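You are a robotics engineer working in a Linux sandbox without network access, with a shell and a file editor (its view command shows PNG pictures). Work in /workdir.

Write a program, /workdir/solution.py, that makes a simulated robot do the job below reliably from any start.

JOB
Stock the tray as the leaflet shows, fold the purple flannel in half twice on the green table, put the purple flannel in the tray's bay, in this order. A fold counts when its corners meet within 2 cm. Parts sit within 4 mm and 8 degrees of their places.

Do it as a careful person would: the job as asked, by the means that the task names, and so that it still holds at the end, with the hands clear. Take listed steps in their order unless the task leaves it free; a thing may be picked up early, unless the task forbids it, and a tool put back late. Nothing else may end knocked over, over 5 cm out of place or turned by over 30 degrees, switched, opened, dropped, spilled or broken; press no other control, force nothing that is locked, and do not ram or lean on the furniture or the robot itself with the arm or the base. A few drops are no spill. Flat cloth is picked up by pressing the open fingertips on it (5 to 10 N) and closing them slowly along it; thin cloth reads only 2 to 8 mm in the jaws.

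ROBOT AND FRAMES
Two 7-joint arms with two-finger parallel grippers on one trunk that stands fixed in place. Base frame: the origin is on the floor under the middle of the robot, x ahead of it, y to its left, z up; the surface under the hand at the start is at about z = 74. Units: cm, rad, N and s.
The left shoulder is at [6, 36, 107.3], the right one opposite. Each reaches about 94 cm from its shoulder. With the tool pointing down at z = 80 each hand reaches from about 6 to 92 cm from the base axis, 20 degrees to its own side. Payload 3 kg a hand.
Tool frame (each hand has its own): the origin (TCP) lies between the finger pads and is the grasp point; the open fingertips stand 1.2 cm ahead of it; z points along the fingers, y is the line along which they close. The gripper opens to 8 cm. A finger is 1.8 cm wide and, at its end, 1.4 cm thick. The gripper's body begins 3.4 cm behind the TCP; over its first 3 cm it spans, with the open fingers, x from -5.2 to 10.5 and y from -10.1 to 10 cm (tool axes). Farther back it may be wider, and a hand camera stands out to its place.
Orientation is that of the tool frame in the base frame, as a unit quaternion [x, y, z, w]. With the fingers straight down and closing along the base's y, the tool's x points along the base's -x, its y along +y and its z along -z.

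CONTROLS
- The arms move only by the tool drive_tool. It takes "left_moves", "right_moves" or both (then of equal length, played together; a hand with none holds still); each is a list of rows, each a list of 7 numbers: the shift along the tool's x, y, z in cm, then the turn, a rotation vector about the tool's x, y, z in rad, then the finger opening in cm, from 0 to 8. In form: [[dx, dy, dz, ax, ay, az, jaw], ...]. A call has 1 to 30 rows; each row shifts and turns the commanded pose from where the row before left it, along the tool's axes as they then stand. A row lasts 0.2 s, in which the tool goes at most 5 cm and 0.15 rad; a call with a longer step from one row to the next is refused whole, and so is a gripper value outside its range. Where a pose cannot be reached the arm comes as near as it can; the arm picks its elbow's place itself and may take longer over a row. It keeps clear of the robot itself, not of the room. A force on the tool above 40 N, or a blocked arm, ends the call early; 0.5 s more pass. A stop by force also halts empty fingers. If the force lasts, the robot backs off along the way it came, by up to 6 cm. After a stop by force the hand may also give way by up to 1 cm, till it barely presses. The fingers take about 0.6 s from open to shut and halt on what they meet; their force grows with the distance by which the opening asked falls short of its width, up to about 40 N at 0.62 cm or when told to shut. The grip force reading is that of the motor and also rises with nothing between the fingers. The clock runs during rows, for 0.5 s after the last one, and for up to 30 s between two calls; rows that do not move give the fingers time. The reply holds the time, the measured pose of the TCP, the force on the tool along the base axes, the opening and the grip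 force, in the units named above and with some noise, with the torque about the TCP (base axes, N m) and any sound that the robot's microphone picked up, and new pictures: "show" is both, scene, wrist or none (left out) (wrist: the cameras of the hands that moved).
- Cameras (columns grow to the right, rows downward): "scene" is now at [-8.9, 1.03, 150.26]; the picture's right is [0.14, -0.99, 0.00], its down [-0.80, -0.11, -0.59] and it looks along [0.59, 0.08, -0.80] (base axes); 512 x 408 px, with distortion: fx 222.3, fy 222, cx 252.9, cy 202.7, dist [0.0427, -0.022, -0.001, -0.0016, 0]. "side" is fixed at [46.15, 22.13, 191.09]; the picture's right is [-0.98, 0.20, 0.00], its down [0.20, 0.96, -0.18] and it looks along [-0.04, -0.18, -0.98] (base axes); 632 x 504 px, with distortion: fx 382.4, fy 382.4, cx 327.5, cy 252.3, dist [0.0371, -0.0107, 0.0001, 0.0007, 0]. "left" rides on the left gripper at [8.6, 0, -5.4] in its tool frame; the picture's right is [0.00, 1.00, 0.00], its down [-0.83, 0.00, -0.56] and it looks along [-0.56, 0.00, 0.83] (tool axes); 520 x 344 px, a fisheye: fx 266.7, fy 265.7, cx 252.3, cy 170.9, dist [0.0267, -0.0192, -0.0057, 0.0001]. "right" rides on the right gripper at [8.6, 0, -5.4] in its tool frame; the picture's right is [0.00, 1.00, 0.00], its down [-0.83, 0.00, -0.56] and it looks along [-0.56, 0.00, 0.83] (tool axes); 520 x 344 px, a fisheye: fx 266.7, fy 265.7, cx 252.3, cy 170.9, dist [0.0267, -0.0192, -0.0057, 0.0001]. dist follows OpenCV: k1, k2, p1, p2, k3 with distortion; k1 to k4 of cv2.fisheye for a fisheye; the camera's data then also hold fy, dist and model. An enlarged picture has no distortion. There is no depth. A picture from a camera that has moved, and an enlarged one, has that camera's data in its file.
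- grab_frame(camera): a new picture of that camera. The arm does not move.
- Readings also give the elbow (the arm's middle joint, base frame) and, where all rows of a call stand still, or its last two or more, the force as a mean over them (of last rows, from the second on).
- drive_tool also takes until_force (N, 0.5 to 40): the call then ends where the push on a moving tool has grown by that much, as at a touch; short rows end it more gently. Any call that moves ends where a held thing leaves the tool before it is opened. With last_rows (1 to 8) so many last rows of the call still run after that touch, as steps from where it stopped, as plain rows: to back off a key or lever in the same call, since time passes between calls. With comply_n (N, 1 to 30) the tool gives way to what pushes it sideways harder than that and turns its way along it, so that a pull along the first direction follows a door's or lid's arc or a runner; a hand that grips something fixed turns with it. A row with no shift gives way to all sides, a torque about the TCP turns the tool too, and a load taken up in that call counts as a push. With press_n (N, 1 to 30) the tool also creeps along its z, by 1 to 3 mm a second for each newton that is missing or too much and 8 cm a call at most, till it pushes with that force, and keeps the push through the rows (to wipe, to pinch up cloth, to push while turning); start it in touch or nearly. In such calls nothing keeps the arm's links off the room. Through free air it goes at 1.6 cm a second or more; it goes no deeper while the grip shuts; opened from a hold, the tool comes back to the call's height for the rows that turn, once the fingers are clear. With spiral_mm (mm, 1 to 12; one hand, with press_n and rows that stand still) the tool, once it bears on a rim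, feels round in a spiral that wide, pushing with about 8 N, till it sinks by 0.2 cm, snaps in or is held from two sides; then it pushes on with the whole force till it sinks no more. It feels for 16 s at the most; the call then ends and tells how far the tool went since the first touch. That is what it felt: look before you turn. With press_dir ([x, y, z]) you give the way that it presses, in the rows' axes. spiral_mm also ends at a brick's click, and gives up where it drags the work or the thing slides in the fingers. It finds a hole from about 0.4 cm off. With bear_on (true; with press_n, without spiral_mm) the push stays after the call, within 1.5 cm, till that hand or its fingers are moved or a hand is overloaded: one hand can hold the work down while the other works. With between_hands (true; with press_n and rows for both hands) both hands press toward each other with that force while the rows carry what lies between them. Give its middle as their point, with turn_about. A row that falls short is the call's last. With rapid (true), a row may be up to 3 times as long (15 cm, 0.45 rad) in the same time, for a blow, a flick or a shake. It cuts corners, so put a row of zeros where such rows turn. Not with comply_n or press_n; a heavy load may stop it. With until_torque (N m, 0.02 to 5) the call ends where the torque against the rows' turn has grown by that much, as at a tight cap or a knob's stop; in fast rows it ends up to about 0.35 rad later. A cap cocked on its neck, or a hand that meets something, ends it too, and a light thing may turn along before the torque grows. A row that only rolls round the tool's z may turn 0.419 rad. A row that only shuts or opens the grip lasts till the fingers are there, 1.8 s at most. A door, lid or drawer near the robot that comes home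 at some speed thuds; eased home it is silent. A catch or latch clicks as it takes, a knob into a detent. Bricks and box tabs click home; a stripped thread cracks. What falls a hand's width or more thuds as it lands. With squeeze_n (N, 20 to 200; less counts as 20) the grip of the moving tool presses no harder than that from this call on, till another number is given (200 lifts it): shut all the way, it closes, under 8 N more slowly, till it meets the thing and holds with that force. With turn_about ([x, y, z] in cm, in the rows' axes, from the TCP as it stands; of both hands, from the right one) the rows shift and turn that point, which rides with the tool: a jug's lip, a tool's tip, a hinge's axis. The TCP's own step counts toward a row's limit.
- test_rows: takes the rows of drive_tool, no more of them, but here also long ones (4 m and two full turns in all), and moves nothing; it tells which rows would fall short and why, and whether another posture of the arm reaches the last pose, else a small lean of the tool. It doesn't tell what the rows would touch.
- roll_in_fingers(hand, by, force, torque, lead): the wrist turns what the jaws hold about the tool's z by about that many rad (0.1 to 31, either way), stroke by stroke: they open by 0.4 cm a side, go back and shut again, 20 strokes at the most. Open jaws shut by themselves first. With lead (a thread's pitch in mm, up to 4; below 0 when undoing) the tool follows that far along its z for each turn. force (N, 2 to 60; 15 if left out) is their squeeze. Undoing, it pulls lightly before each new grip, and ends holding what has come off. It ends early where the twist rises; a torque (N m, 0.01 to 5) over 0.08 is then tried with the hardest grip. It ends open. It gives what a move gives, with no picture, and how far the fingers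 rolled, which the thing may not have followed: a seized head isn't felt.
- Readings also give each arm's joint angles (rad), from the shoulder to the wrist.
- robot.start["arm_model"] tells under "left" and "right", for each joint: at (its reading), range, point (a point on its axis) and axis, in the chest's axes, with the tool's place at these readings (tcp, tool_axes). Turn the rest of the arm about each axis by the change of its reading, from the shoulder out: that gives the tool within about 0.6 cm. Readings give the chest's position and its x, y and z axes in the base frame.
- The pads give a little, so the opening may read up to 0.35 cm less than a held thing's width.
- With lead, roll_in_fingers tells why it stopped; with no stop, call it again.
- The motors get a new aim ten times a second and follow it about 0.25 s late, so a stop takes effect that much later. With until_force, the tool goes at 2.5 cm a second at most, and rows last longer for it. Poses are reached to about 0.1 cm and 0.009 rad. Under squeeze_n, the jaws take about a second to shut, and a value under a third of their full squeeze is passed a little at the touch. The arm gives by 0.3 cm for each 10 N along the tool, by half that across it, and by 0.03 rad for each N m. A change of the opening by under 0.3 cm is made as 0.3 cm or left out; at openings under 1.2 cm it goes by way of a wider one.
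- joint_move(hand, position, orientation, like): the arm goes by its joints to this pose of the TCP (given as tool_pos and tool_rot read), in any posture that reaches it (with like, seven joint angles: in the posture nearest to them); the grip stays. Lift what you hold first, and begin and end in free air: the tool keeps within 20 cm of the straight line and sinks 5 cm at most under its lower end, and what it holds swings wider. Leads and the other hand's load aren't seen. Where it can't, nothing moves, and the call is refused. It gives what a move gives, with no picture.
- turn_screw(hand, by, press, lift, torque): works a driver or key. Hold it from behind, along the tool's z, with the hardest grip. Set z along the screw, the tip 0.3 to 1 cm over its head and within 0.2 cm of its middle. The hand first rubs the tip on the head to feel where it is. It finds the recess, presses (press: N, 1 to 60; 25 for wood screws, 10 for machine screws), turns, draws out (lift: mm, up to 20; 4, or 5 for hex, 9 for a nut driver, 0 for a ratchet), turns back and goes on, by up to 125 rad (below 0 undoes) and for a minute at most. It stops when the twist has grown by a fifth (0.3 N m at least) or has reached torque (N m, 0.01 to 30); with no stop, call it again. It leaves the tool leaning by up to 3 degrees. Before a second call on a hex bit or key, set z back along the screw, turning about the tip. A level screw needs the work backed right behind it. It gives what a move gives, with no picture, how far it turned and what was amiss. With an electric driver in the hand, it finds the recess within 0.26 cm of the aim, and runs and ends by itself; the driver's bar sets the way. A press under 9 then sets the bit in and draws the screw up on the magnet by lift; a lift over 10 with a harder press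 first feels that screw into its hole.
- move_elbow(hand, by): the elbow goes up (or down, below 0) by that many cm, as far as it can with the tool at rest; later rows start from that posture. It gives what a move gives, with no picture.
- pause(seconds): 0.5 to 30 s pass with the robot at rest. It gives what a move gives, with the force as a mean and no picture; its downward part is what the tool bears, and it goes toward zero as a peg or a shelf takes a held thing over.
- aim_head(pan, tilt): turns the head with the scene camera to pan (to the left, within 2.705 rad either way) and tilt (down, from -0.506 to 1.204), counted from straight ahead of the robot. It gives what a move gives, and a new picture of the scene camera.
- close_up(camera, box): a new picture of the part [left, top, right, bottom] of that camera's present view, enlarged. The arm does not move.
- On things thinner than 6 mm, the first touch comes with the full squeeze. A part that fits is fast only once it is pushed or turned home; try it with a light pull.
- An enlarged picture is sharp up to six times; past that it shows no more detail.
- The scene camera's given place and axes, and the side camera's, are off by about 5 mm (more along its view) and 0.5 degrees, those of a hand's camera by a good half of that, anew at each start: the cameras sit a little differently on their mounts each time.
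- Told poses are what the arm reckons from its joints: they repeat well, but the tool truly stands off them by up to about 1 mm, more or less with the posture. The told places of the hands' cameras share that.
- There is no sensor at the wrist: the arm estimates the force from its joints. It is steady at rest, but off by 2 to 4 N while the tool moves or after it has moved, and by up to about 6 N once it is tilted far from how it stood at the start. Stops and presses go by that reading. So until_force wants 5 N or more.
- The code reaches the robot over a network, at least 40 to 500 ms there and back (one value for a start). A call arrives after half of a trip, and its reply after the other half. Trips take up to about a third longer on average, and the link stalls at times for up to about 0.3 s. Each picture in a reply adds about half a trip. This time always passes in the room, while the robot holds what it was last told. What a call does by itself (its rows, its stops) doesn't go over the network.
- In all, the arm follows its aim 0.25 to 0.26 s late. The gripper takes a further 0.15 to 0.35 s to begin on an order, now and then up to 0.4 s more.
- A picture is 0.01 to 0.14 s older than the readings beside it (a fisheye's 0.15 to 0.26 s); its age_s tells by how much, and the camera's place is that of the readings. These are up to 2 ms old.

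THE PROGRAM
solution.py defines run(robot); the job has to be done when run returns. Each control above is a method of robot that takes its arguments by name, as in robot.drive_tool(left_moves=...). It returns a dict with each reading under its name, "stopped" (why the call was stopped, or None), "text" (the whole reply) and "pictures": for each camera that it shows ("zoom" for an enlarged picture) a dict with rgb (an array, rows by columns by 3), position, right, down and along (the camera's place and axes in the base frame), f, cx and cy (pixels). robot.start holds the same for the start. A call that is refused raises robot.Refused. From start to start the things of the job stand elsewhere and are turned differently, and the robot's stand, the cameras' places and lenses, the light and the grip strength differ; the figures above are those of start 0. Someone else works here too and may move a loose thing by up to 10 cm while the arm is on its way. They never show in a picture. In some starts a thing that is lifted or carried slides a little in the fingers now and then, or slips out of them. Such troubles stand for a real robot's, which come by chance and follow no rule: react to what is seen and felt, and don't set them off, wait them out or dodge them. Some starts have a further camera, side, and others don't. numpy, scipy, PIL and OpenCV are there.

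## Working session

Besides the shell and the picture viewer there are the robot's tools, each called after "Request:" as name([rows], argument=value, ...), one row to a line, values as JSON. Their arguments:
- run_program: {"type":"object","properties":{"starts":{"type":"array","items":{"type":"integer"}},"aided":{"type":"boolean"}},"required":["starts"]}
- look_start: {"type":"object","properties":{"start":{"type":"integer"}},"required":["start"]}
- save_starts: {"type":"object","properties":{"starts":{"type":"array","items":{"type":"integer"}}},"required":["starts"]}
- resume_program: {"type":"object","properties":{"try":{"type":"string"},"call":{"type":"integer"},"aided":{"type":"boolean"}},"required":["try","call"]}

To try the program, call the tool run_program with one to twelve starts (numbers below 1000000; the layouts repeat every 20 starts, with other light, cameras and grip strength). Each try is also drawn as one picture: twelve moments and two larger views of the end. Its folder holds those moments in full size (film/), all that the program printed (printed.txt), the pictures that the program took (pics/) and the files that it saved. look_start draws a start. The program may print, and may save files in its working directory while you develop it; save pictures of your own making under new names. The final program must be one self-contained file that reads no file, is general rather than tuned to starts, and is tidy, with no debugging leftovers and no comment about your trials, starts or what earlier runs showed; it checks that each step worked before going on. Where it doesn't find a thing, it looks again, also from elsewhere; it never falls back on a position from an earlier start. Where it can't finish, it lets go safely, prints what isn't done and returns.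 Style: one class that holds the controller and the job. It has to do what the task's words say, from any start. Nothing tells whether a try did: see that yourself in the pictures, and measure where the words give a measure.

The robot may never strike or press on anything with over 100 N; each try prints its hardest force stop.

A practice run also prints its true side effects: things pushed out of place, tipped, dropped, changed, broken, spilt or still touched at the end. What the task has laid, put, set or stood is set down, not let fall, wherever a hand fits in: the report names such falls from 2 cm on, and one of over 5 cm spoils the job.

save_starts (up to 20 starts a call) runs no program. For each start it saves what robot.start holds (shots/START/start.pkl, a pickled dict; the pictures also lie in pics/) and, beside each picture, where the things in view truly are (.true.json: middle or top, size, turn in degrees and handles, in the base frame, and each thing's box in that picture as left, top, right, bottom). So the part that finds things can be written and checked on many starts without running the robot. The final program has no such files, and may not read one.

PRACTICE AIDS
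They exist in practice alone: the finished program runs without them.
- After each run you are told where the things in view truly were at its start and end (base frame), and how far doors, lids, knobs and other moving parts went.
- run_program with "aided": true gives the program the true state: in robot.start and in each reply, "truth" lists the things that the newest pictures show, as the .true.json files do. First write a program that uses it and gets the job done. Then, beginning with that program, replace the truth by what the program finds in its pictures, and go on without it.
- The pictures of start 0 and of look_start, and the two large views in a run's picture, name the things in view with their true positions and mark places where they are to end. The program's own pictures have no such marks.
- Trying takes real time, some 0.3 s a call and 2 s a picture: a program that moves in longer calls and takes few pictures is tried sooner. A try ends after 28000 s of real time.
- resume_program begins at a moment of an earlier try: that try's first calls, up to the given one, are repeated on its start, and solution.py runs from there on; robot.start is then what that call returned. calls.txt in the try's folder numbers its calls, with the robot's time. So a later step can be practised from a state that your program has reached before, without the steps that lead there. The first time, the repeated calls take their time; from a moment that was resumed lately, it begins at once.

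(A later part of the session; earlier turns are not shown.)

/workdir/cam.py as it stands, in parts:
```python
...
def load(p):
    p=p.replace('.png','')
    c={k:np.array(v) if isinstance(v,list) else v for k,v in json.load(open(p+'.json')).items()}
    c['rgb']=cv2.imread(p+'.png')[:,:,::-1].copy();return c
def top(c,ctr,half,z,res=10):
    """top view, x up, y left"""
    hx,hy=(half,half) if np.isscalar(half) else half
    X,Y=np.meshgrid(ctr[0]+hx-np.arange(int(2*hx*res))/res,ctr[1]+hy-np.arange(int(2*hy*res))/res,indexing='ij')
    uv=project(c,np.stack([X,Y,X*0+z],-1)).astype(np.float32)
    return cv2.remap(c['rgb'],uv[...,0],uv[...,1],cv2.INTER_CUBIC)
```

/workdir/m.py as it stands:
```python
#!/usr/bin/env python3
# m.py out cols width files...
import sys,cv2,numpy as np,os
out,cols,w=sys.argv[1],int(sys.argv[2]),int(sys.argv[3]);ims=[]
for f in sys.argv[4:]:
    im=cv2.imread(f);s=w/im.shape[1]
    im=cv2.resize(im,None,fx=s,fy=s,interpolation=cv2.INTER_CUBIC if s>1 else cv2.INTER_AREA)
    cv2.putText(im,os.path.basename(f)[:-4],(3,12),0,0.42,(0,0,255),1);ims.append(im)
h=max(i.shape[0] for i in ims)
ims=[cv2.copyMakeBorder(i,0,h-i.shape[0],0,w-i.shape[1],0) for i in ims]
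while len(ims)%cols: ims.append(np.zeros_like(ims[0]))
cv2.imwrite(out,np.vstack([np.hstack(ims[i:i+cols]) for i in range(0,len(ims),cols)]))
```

View /workdir/v/a.png

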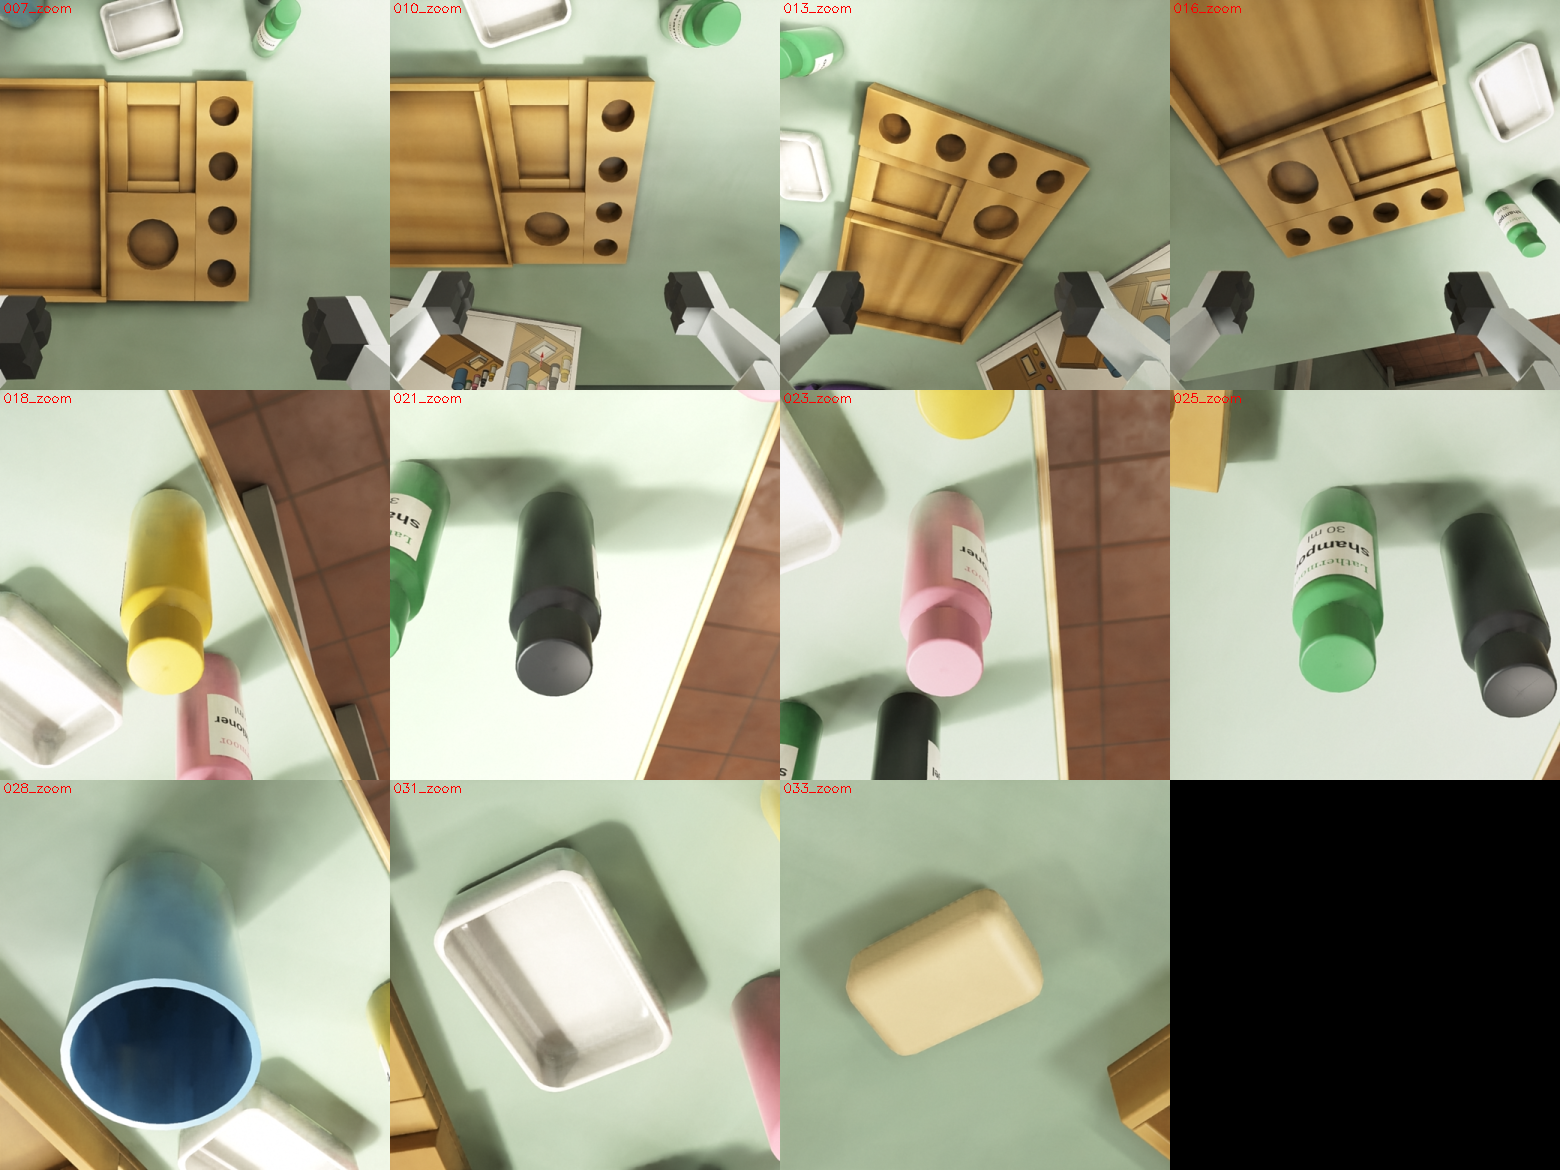

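```bash
cd /workdir && ls && cat base.py && cat cam.py
```

```text
base.py
cam.py
e1.py
e10.py
e2.py
e3.py
e4.py
e5.py
e6.py
e7.py
e8.py
e9.py
m.py
mont.py
pics
runs
shots
solution.py
start0
summ.py
v
import numpy as np, cv2, pickle, math, time
from scipy.spatial.transform import Rotation as Rot
DOWN=Rot.from_quat([0,1,0,0])
def ori(yaw=0,tilt=0,roll=0):
    """yaw about base z; tilt>0: fingers lean toward the camera-far side (tool -x); degrees"""
    return Rot.from_euler('z',yaw,degrees=True)*DOWN*Rot.from_euler('y',-tilt,degrees=True)*Rot.from_euler('x',roll,degrees=True)
LOG=open('log.txt','w')
def log(*a): print(*a,file=LOG,flush=True)
np.set_printoptions(precision=2,suppress=True,linewidth=200)
class Dev:
    def __init__(s,robot):
        s.robot=robot;s.r=robot.start;s.jaw={h:s.r[h+'_finger_gap'] for h in('left','right')}
        for h in s.jaw:
            if s.r[h+'_grip_force']>5: s.jaw[h]=0
        s.T={};s.take(s.r);s.cam=s.r['pictures'].get('scene')
    def take(s,r):
        if 'left_tool_pos' in r: s.r=r
        for t in r.get('truth',[]): s.T[t['name']]=t
        if 'scene' in r['pictures']: s.cam=r['pictures']['scene']
        return r
    def pos(s,h): return np.array(s.r[h+'_tool_pos'],float)
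    def rot(s,h): return Rot.from_quat(s.r[h+'_tool_rot'])
    def st(s,tag=''):
        r=s.r
        log(tag,'t',r['t'],r['stopped'],*[f"| {h[0]} {s.pos(h)} F{np.array(r[h+'_ft_force'])} gap {r[h+'_finger_gap']} g {r[h+'_grip_force']}" for h in('left','right')])
    def go(s,step=4.,astep=.14,hold=0,**kw):
        """left/right = list of (pos,rot,jaw) waypoints"""
        W={h:kw.pop(h) for h in('left','right') if h in kw}
        for h in W:
            if isinstance(W[h],tuple): W[h]=[W[h]]
        cur={h:(s.pos(h),s.rot(h),s.jaw[h]) for h in W};rows={h:[] for h in W}
        for k in range(len(next(iter(W.values())))):
            n=1;tg={}
            for h in W:
                w=tuple(W[h][k])+(None,None);p,R,j=cur[h]
                tg[h]=(p if w[0] is None else np.array(w[0],float),R if w[1] is None else w[1],j if w[2] is None else w[2])
                n=max(n,math.ceil(np.linalg.norm(tg[h][0]-p)/step),math.ceil((R.inv()*tg[h][1]).magnitude()/astep))
            for h in W:
                p,R,j=cur[h];rv=(R.inv()*tg[h][1]).as_rotvec()/n
                for i in range(n):
                    rows[h].append([*R.inv().apply((tg[h][0]-p)/n),*rv,tg[h][2]]);R=R*Rot.from_rotvec(rv)
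                cur[h]=tg[h]
        for h in W:
            s.jaw[h]=cur[h][2];rows[h]+=[[0]*6+[s.jaw[h]]]*hold
        N=len(next(iter(rows.values())))
        for i in range(0,N,30):
            s.take(s.robot.drive_tool(**{h+'_moves':rows[h][i:i+30] for h in W},**kw))
            if s.r['stopped']: break
        return s.r
    def pinch(s,hs,n=8,force=7,to=0):
        if isinstance(hs,str): hs=[hs]
        a={h+'_moves':[[0]*6+[s.jaw[h]]]*3+[[0]*6+[j] for j in np.linspace(s.jaw[h],to,n+1)[1:]]+[[0]*6+[to]]*2 for h in hs}
        for h in hs:s.jaw[h]=to
        s.take(s.robot.drive_tool(**a,press_n=force))
    def zoom(s,P,w=100,cam='scene'):
        c=s.cam if cam=='scene' else s.take(s.robot.grab_frame(camera=cam))['pictures'][cam]
        d=np.array(P,float)-c['position'];z=d@c['along']
        u=c['cx']+c['f']*(d@c['right'])/z;v=c['cy']+c['f']*(d@c['down'])/z
        h=w*.8
        r=s.take(s.robot.close_up(camera=cam,box=[int(u-w/2),int(v-h/2),int(u+w/2),int(v+h/2)]))
        return r['pictures']['zoom']
    def fl(s,tag=''):
        t=s.T['purple flannel'];log(tag,'own',t['own_corners'],'open',t.get('lies_open'),'top',t['top_z'],{k:v for k,v in t.items() if k not in('name','own_corners','corners','lies_open','top_z','box')})
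        return np.array(t['own_corners'])
def unit(v): v=np.array(v,float);return v/np.linalg.norm(v)
def P(xy,z): return np.array([xy[0],xy[1],z],float)
def ang(v): return np.degrees(np.arctan2(v[1],v[0]))
def wrap(a,c=0,p=360): return (a-c+p/2)%p-p/2+c
def grab(s,G,op=3.5,z=75.35):
    """G: hand -> (xy,yaw)"""
    s.go(**{h:[(P(g,88),ori(y),op),(P(g,77.5),)] for h,(g,y) in G.items()})
    s.go(step=.7,hold=1,**{h:(P(g,z),ori(y)) for h,(g,y) in G.items()});s.st('press')
    s.go(**{h:[(P(g,z+.001*(k%2)),ori(y),j) for k,j in enumerate(np.r_[np.linspace(op,0,6)[1:],0,0])] for h,(g,y) in G.items()});s.st('shut')
def lean(R,d,deg):
    """tilt so that the fingers point toward horizontal direction d"""
    return Rot.from_rotvec(np.radians(deg)*np.array([d[1],-d[0],0.]))*R
def nip(s,G,bite=4,out=.5,z=75.35,still=1.,n=8,roll=0,show=None):
    """G: hand -> (tip,d,yaw)"""
    op=bite+out
    g={h:t+d*(bite-op/2) for h,(t,d,y) in G.items()};R={h:lean(ori(y),d,roll) for h,(t,d,y) in G.items()}
    s.go(**{h:[(P(g[h],86),R[h],op),(P(g[h],z+2),)] for h in G})
    s.go(step=.7,hold=1,**{h:(P(g[h],z),R[h]) for h in G});s.st('press')
    s.go(**{h:[(P(g[h]+G[h][1]*still*(op/2-.2)*min(1,(k+1)/n),z+.001*(k%2)),R[h],op*max(0,1-(k+1)/n)) for k in range(n+3)] for h in G},**({'show':show} if show else {}));s.st('shut')
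    return {h:g[h]+G[h][1]*still*(op/2-.2) for h in G}
def letgo(s,D,op=4.5,shift=0,n=5,up=85,**kw):
    """D: hand -> inward dir; shift: +1 inner finger still, -1 outer finger still"""
    p={h:s.pos(h) for h in D}
    s.go(**{h:[(p[h]-P(D[h],0)*shift*op/2*min(1,(k+1)/n)+[0,0,.001*(k%2)],None,op*min(1,(k+1)/n)) for k in range(n+2)]+[(P(p[h][:2]-D[h]*shift*op/2,up),)] for h in D},**kw)
def spread(C):
    D=C[:,None]-C[None];return 'SPREAD xy %.2f 3d %.2f'%(np.linalg.norm(D[...,:2],axis=-1).max(),np.linalg.norm(D,axis=-1).max())
import numpy as np,cv2,json
def project(c,P):
    P=np.asarray(P,float);d=P-c['position'];x=d@c['right'];y=d@c['down'];z=d@c['along']
    k=c.get('dist');fy=c.get('fy',c['f'])
    if c.get('model')=='fisheye':
        r=np.hypot(x,y)+1e-9;t=np.arctan2(r,z);t2=t*t
        s=t*(1+t2*(k[0]+t2*(k[1]+t2*(k[2]+t2*k[3]))))/r;a,b=x*s,y*s
    else:
        a,b=x/z,y/z
        if k is not None:
            r2=a*a+b*b;g=1+r2*(k[0]+r2*(k[1]+r2*k[4]))
            a,b=a*g+2*k[2]*a*b+k[3]*(r2+2*a*a),b*g+k[2]*(r2+2*b*b)+2*k[3]*a*b
    return np.stack([c['cx']+c['f']*a,c['cy']+fy*b],-1)
def load(p):
    p=p.replace('.png','')
    c={k:np.array(v) if isinstance(v,list) else v for k,v in json.load(open(p+'.json')).items()}
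    c['rgb']=cv2.imread(p+'.png')[:,:,::-1].copy();return c
def top(c,ctr,half,z,res=10):
    """top view, x up, y left"""
    hx,hy=(half,half) if np.isscalar(half) else half
    X,Y=np.meshgrid(ctr[0]+hx-np.arange(int(2*hx*res))/res,ctr[1]+hy-np.arange(int(2*hy*res))/res,indexing='ij')
    uv=project(c,np.stack([X,Y,X*0+z],-1)).astype(np.float32)
    return cv2.remap(c['rgb'],uv[...,0],uv[...,1],cv2.INTER_CUBIC)
```

```bash
cd /workdir && ls runs runs/016_start5 runs/016_start5/pics && cat e10.py && cat e6.py
```

```text
runs:
002_start0
002_start1
002_start2
003_start0
003_start2
004_start0
005_start0
006_start6
007_start6
008_start6
009_start6
010_start6
011_start6
012_start6
013_start6
014_start6
015_start6
016_start13
016_start15
016_start5

runs/016_start5:
calls.txt
film
film.png
log.txt
pics
printed.txt
solution.py
truth.pkl

runs/016_start5/pics:
000_left.json
000_left.png
000_right.json
000_right.png
000_scene.json
000_scene.png
000_side.json
000_side.png
001_scene.json
001_scene.png
002_scene.json
002_scene.png
003_zoom.json
003_zoom.png
004_zoom.json
004_zoom.png
005_zoom.json
005_zoom.png
006_left.json
006_left.png
007_zoom.json
007_zoom.png
009_left.json
009_left.png
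010_zoom.json
010_zoom.png
011_left.json
011_left.png
013_zoom.json
013_zoom.png
014_left.json
014_left.png
016_zoom.json
016_zoom.png
017_left.json
017_left.png
018_zoom.json
018_zoom.png
019_left.json
019_left.png
021_zoom.json
021_zoom.png
022_left.json
022_left.png
023_zoom.json
023_zoom.png
024_left.json
024_left.png
025_zoom.json
025_zoom.png
027_left.json
027_left.png
028_zoom.json
028_zoom.png
029_left.json
029_left.png
031_zoom.json
031_zoom.png
032_left.json
032_left.png
033_zoom.json
033_zoom.png
def run(robot):
    s=Dev(robot)
    s.go(left=([35,65,112],DOWN,8),right=([35,-65,112],DOWN,8),show='scene')
    tc=np.array(s.T['welcome tray']['centre']);T=dict(s.T)
    s.take(robot.aim_head(pan=0.15,tilt=0.85))
    s.zoom(tc+[-10,12,0],170);s.zoom(tc+[-10,-35,0],170);s.zoom(tc+[25,0,12],130)
    def view(p,yaw,dist,tilt=0,zoom=None,h='left'):
        R=ori(yaw,tilt);ax=R.apply([-.56,0,.83]);c=np.array(p)-ax*dist
        s.go(**{h:(c-R.apply([8.6,0,-5.4]),R)},hold=2,show='wrist');s.st()
        if zoom: s.take(robot.close_up(camera=h,box=[260-zoom,172-zoom*.66,260+zoom,172+zoom*.66]))
    hc=tc+[0,11,1.4]
    view(hc,0,34,-30,130);view(hc,0,27,0,160);view(hc,-70,27,0,160);view(hc,70,27,0,160)
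    for n in ('little yellow bottle','little black bottle','little pink bottle','little green bottle','blue tumbler','soap dish','guest soap'):
        c=np.array(T[n]['centre']);az=ang(c[:2]-[6,36]);r=np.linalg.norm(c[:2]-[6,36])
        view(c,az+(90 if r<40 else 0),22,0,70)
    pickle.dump(T,open('truth.pkl','wb'))
def run(robot):
    s=Dev(robot)
    s.take(robot.aim_head(pan=-0.25,tilt=0.85))
    yl,yr=-4,-4-25
    def both(pts,**kw):
        s.go(left=[([x,yl,z],ori(-90-a)) for x,z,a in pts],right=[([x,yr,z],ori(90+a)) for x,z,a in pts],**kw)
    both([(68,106,0)],hold=5)
    both([(68,102.5,0),(64,99,0),(42,79,0),(39,77.5,0)],step=1.5,hold=2,show='both');s.st('laid');C=s.fl()
    s.zoom([55,-16,74],140)
    x0=39;x1=(C[0,0]+C[3,0])/2-2.3
    yl=C[3,1]-2.3;yr=C[0,1]+2.3;log(yl,yr)
    mid=(yl+yr)/2;yl=mid+12.4;yr=mid-12.4
    pts=[(x0+(x1-x0)*(1-np.cos(t))/2,77.3+10*np.sin(t),-45*max(0,t/np.pi*2-1)) for t in np.linspace(0,np.pi,13)[1:]]
    pts[-1]=(x1,76.8,-45)
    both(pts,step=2,hold=2,show='both');s.st('folded');s.fl()
    s.zoom([60,-16,74],120)
    letgo(s,{'left':unit([-1,-1]),'right':unit([-1,1])},shift=1)
    s.go(left=([45,35,105],DOWN),right=([48,-18,102],DOWN),show='wrist');s.fl()
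    s.go(right=([48,-55,102],DOWN))
    s.zoom([60,-16,74],100)
```

```bash
cd /workdir && python3 m.py v/a.png 3 600 runs/016_start5/pics/00{2_scene,3_zoom,4_zoom,5_zoom,6_left,7_zoom}.png runs/016_start5/pics/{009_left,010_zoom,013_zoom}.png; python3 -c "
import pickle
T=pickle.load(open('runs/016_start5/truth.pkl','rb'))
for k,v in T.items(): print(v)
"
```

```text
{'name': 'little green bottle', 'centre': [40.3, 41.5, 78.0], 'size': [2.7, 2.7, 8.0], 'yaw': 28.0, 'tilt': 0, 'foot_top_z': [74.0, 82.0]}
{'name': 'little pink bottle', 'centre': [32.2, 32.5, 78.0], 'size': [2.7, 2.7, 8.0], 'yaw': -89.0, 'tilt': 0, 'foot_top_z': [74.0, 82.0]}
{'name': 'little black bottle', 'centre': [35.1, 41.7, 78.0], 'size': [2.7, 2.7, 8.0], 'yaw': -120.0, 'tilt': 0, 'foot_top_z': [74.0, 82.0]}
{'name': 'little yellow bottle', 'centre': [30.7, 25.0, 78.0], 'size': [2.7, 2.7, 8.0], 'yaw': 122.0, 'tilt': 0, 'foot_top_z': [74.0, 82.0]}
{'name': 'blue tumbler', 'centre': [36.3, 16.6, 78.0], 'size': [5.4, 5.3, 8.0], 'yaw': -85.0, 'tilt': 0, 'foot_top_z': [74.0, 82.0]}
{'name': 'soap dish', 'centre': [38.8, 29.1, 75.0], 'size': [5.0, 7.4, 2.0], 'yaw': -165.0, 'tilt': 0, 'foot_top_z': [74.0, 76.0]}
{'name': 'guest soap', 'centre': [36.8, 3.5, 75.2], 'size': [3.6, 5.6, 2.4], 'yaw': 164.0, 'tilt': 0, 'foot_top_z': [74.0, 76.4]}
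{'name': 'purple flannel', 'centre': [47.6, -34.4, 75.7], 'corners': [[56.3, -39.6, 74.4], [60.1, -26.6, 74.3], [40.7, -29.5, 76.3], [37.0, -44.0, 74.4]], 'top_z': 79.7, 'own_corners': [[44.0, -30.0, 74.3], [37.0, -44.0, 74.4], [46.4, -41.7, 75.0], [59.8, -29.4, 74.3]], 'lies_open': 0.39}
{'name': 'green table', 'top': [68.4, -5.0, 74.0], 'size': [148.0, 78.0], 'yaw': -90.0}
{'name': "tray's bay", 'top': [55.4, 14.8, 74.6], 'size': [20.0, 20.4], 'yaw': -90.0}
{'name': 'welcome tray', 'centre': [55.4, 22.0, 75.4], 'size': [36.0, 22.0, 2.8], 'yaw': -90.0, 'tilt': 0, 'foot_top_z': [74.0, 76.8]}
{'name': 'leaflet', 'centre': [87.7, 11.8, 87.3], 'size': [42.0, 19.3, 26.5], 'yaw': -106.0, 'tilt': 0, 'foot_top_z': [74.0, 100.5]}
```

View /workdir/v/a.png

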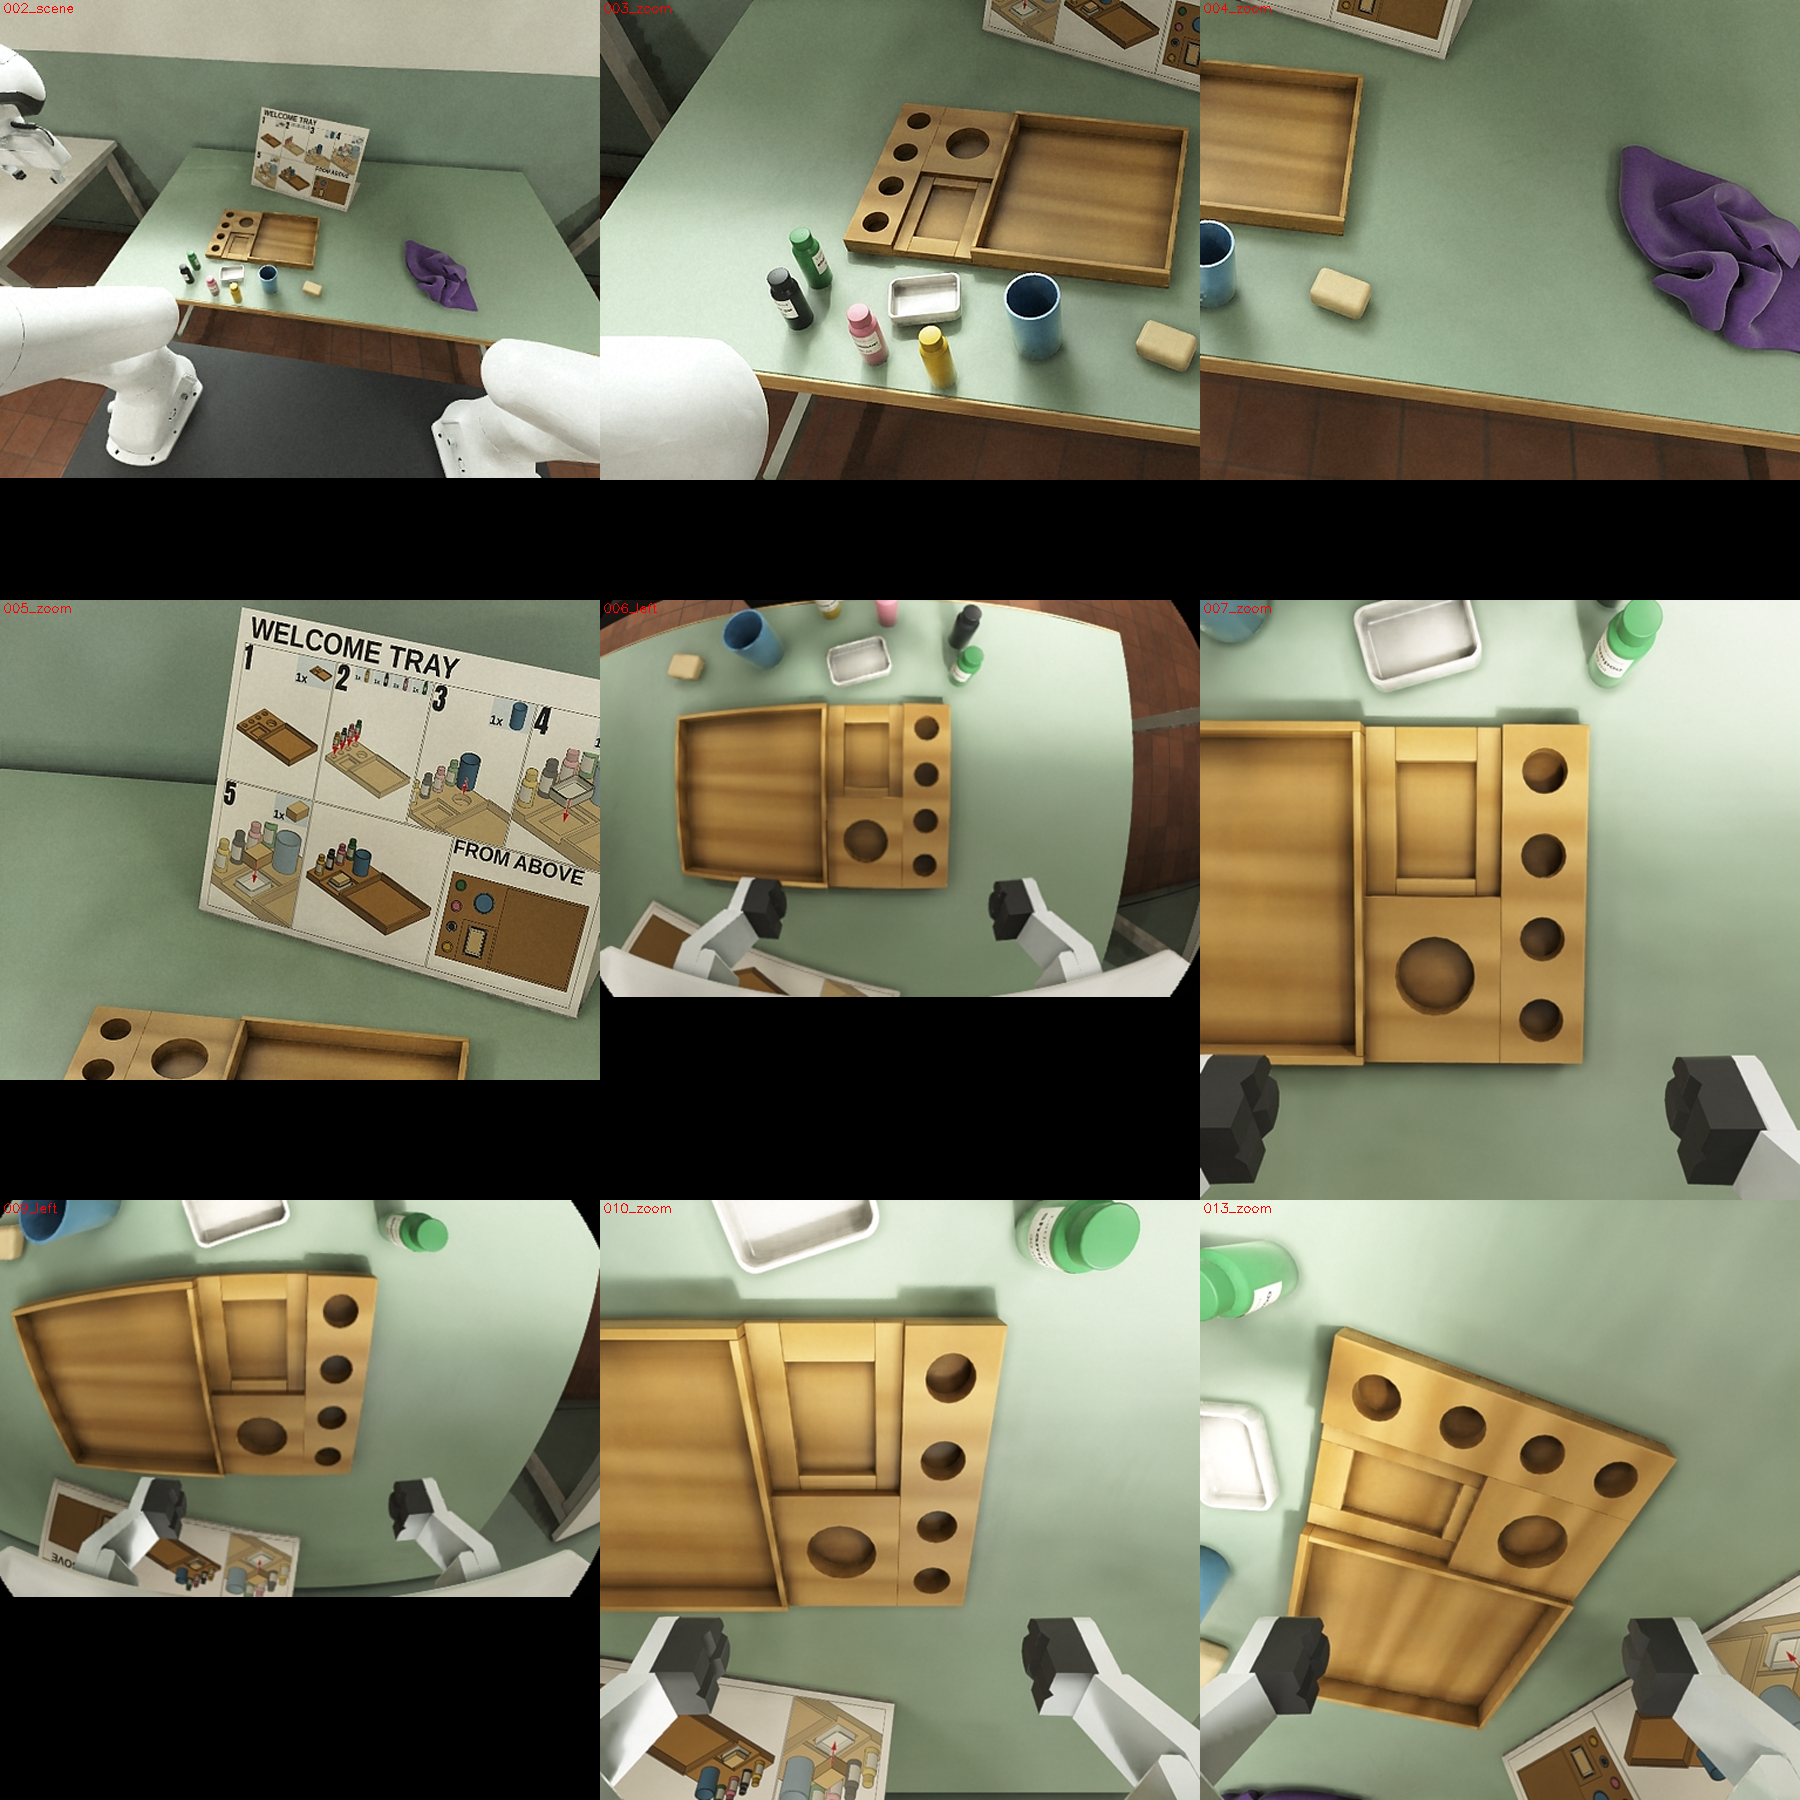

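```bash
cd /workdir && cat > g1.py <<'E'
from cam import *
import pickle
ims=[]
for n in('007_zoom','010_zoom'):
    c=load('runs/016_start5/pics/'+n);print({k:v for k,v in c.items() if k!='rgb'},c['rgb'].shape)
    im=top(c,(55.4,22+10),(12,9),76.8,40)[:,:,::-1].copy()
    for i in range(-12,13):
        y=int((12-i)*40);cv2.line(im,(0,y),(12,y),(0,0,255));cv2.putText(im,str(i),(14,y+4),0,.4,(0,0,255))
    for j in range(1,20):
        x=int((19-j)*40);cv2.line(im,(x,0),(x,12),(0,0,255));cv2.putText(im,str(j),(x-5,24),0,.4,(0,0,255))
    ims.append(im)
cv2.imwrite('v/a.png',np.hstack(ims))
E
python3 g1.py; ls runs/016_start5/pics/*.json | head -3; cat runs/016_start5/pics/006_left.json; cat start0/pics/000_scene.json
```

```text
{'position': array([ 53.05,  32.98, 110.88]), 'right': array([-0.0041,  1.    , -0.0033]), 'down': array([0.9974, 0.0044, 0.0717]), 'along': array([ 0.0717, -0.0029, -0.9974]), 'f': 474.0, 'cx': 241.7, 'cy': 257.4, 'age_s': 0.213} (520, 520, 3)
{'position': array([40.33, 33.05, 99.28]), 'right': array([ 3.6e-03,  1.0e+00, -3.0e-04]), 'down': array([ 0.831 , -0.0028,  0.5562]), 'along': array([ 0.5562, -0.0023, -0.831 ]), 'f': 358.9, 'cx': 243.4, 'cy': 257.7, 'age_s': 0.222} (520, 520, 3)
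runs/016_start5/pics/000_left.json
runs/016_start5/pics/000_right.json
runs/016_start5/pics/000_scene.json
{"position": [53.05, 32.99, 110.89], "right": [-0.0045, 1.0, -0.0032], "down": [0.9974, 0.0047, 0.0718], "along": [0.0718, -0.0028, -0.9974], "f": 266.7, "cx": 252.3, "cy": 170.9, "fy": 265.7, "dist": [0.0267, -0.0192, -0.0057, 0.0001], "model": "fisheye", "age_s": 0.198}{"position": [-8.9, 1.03, 150.26], "right": [0.1352, -0.9908, 0.0], "down": [-0.7969, -0.1087, -0.5943], "along": [0.5888, 0.0804, -0.8043], "f": 222.3, "cx": 252.9, "cy": 202.7, "fy": 222.0, "dist": [0.0427, -0.022, -0.001, -0.0016, 0], "model": "radial", "age_s": 0.02}
```

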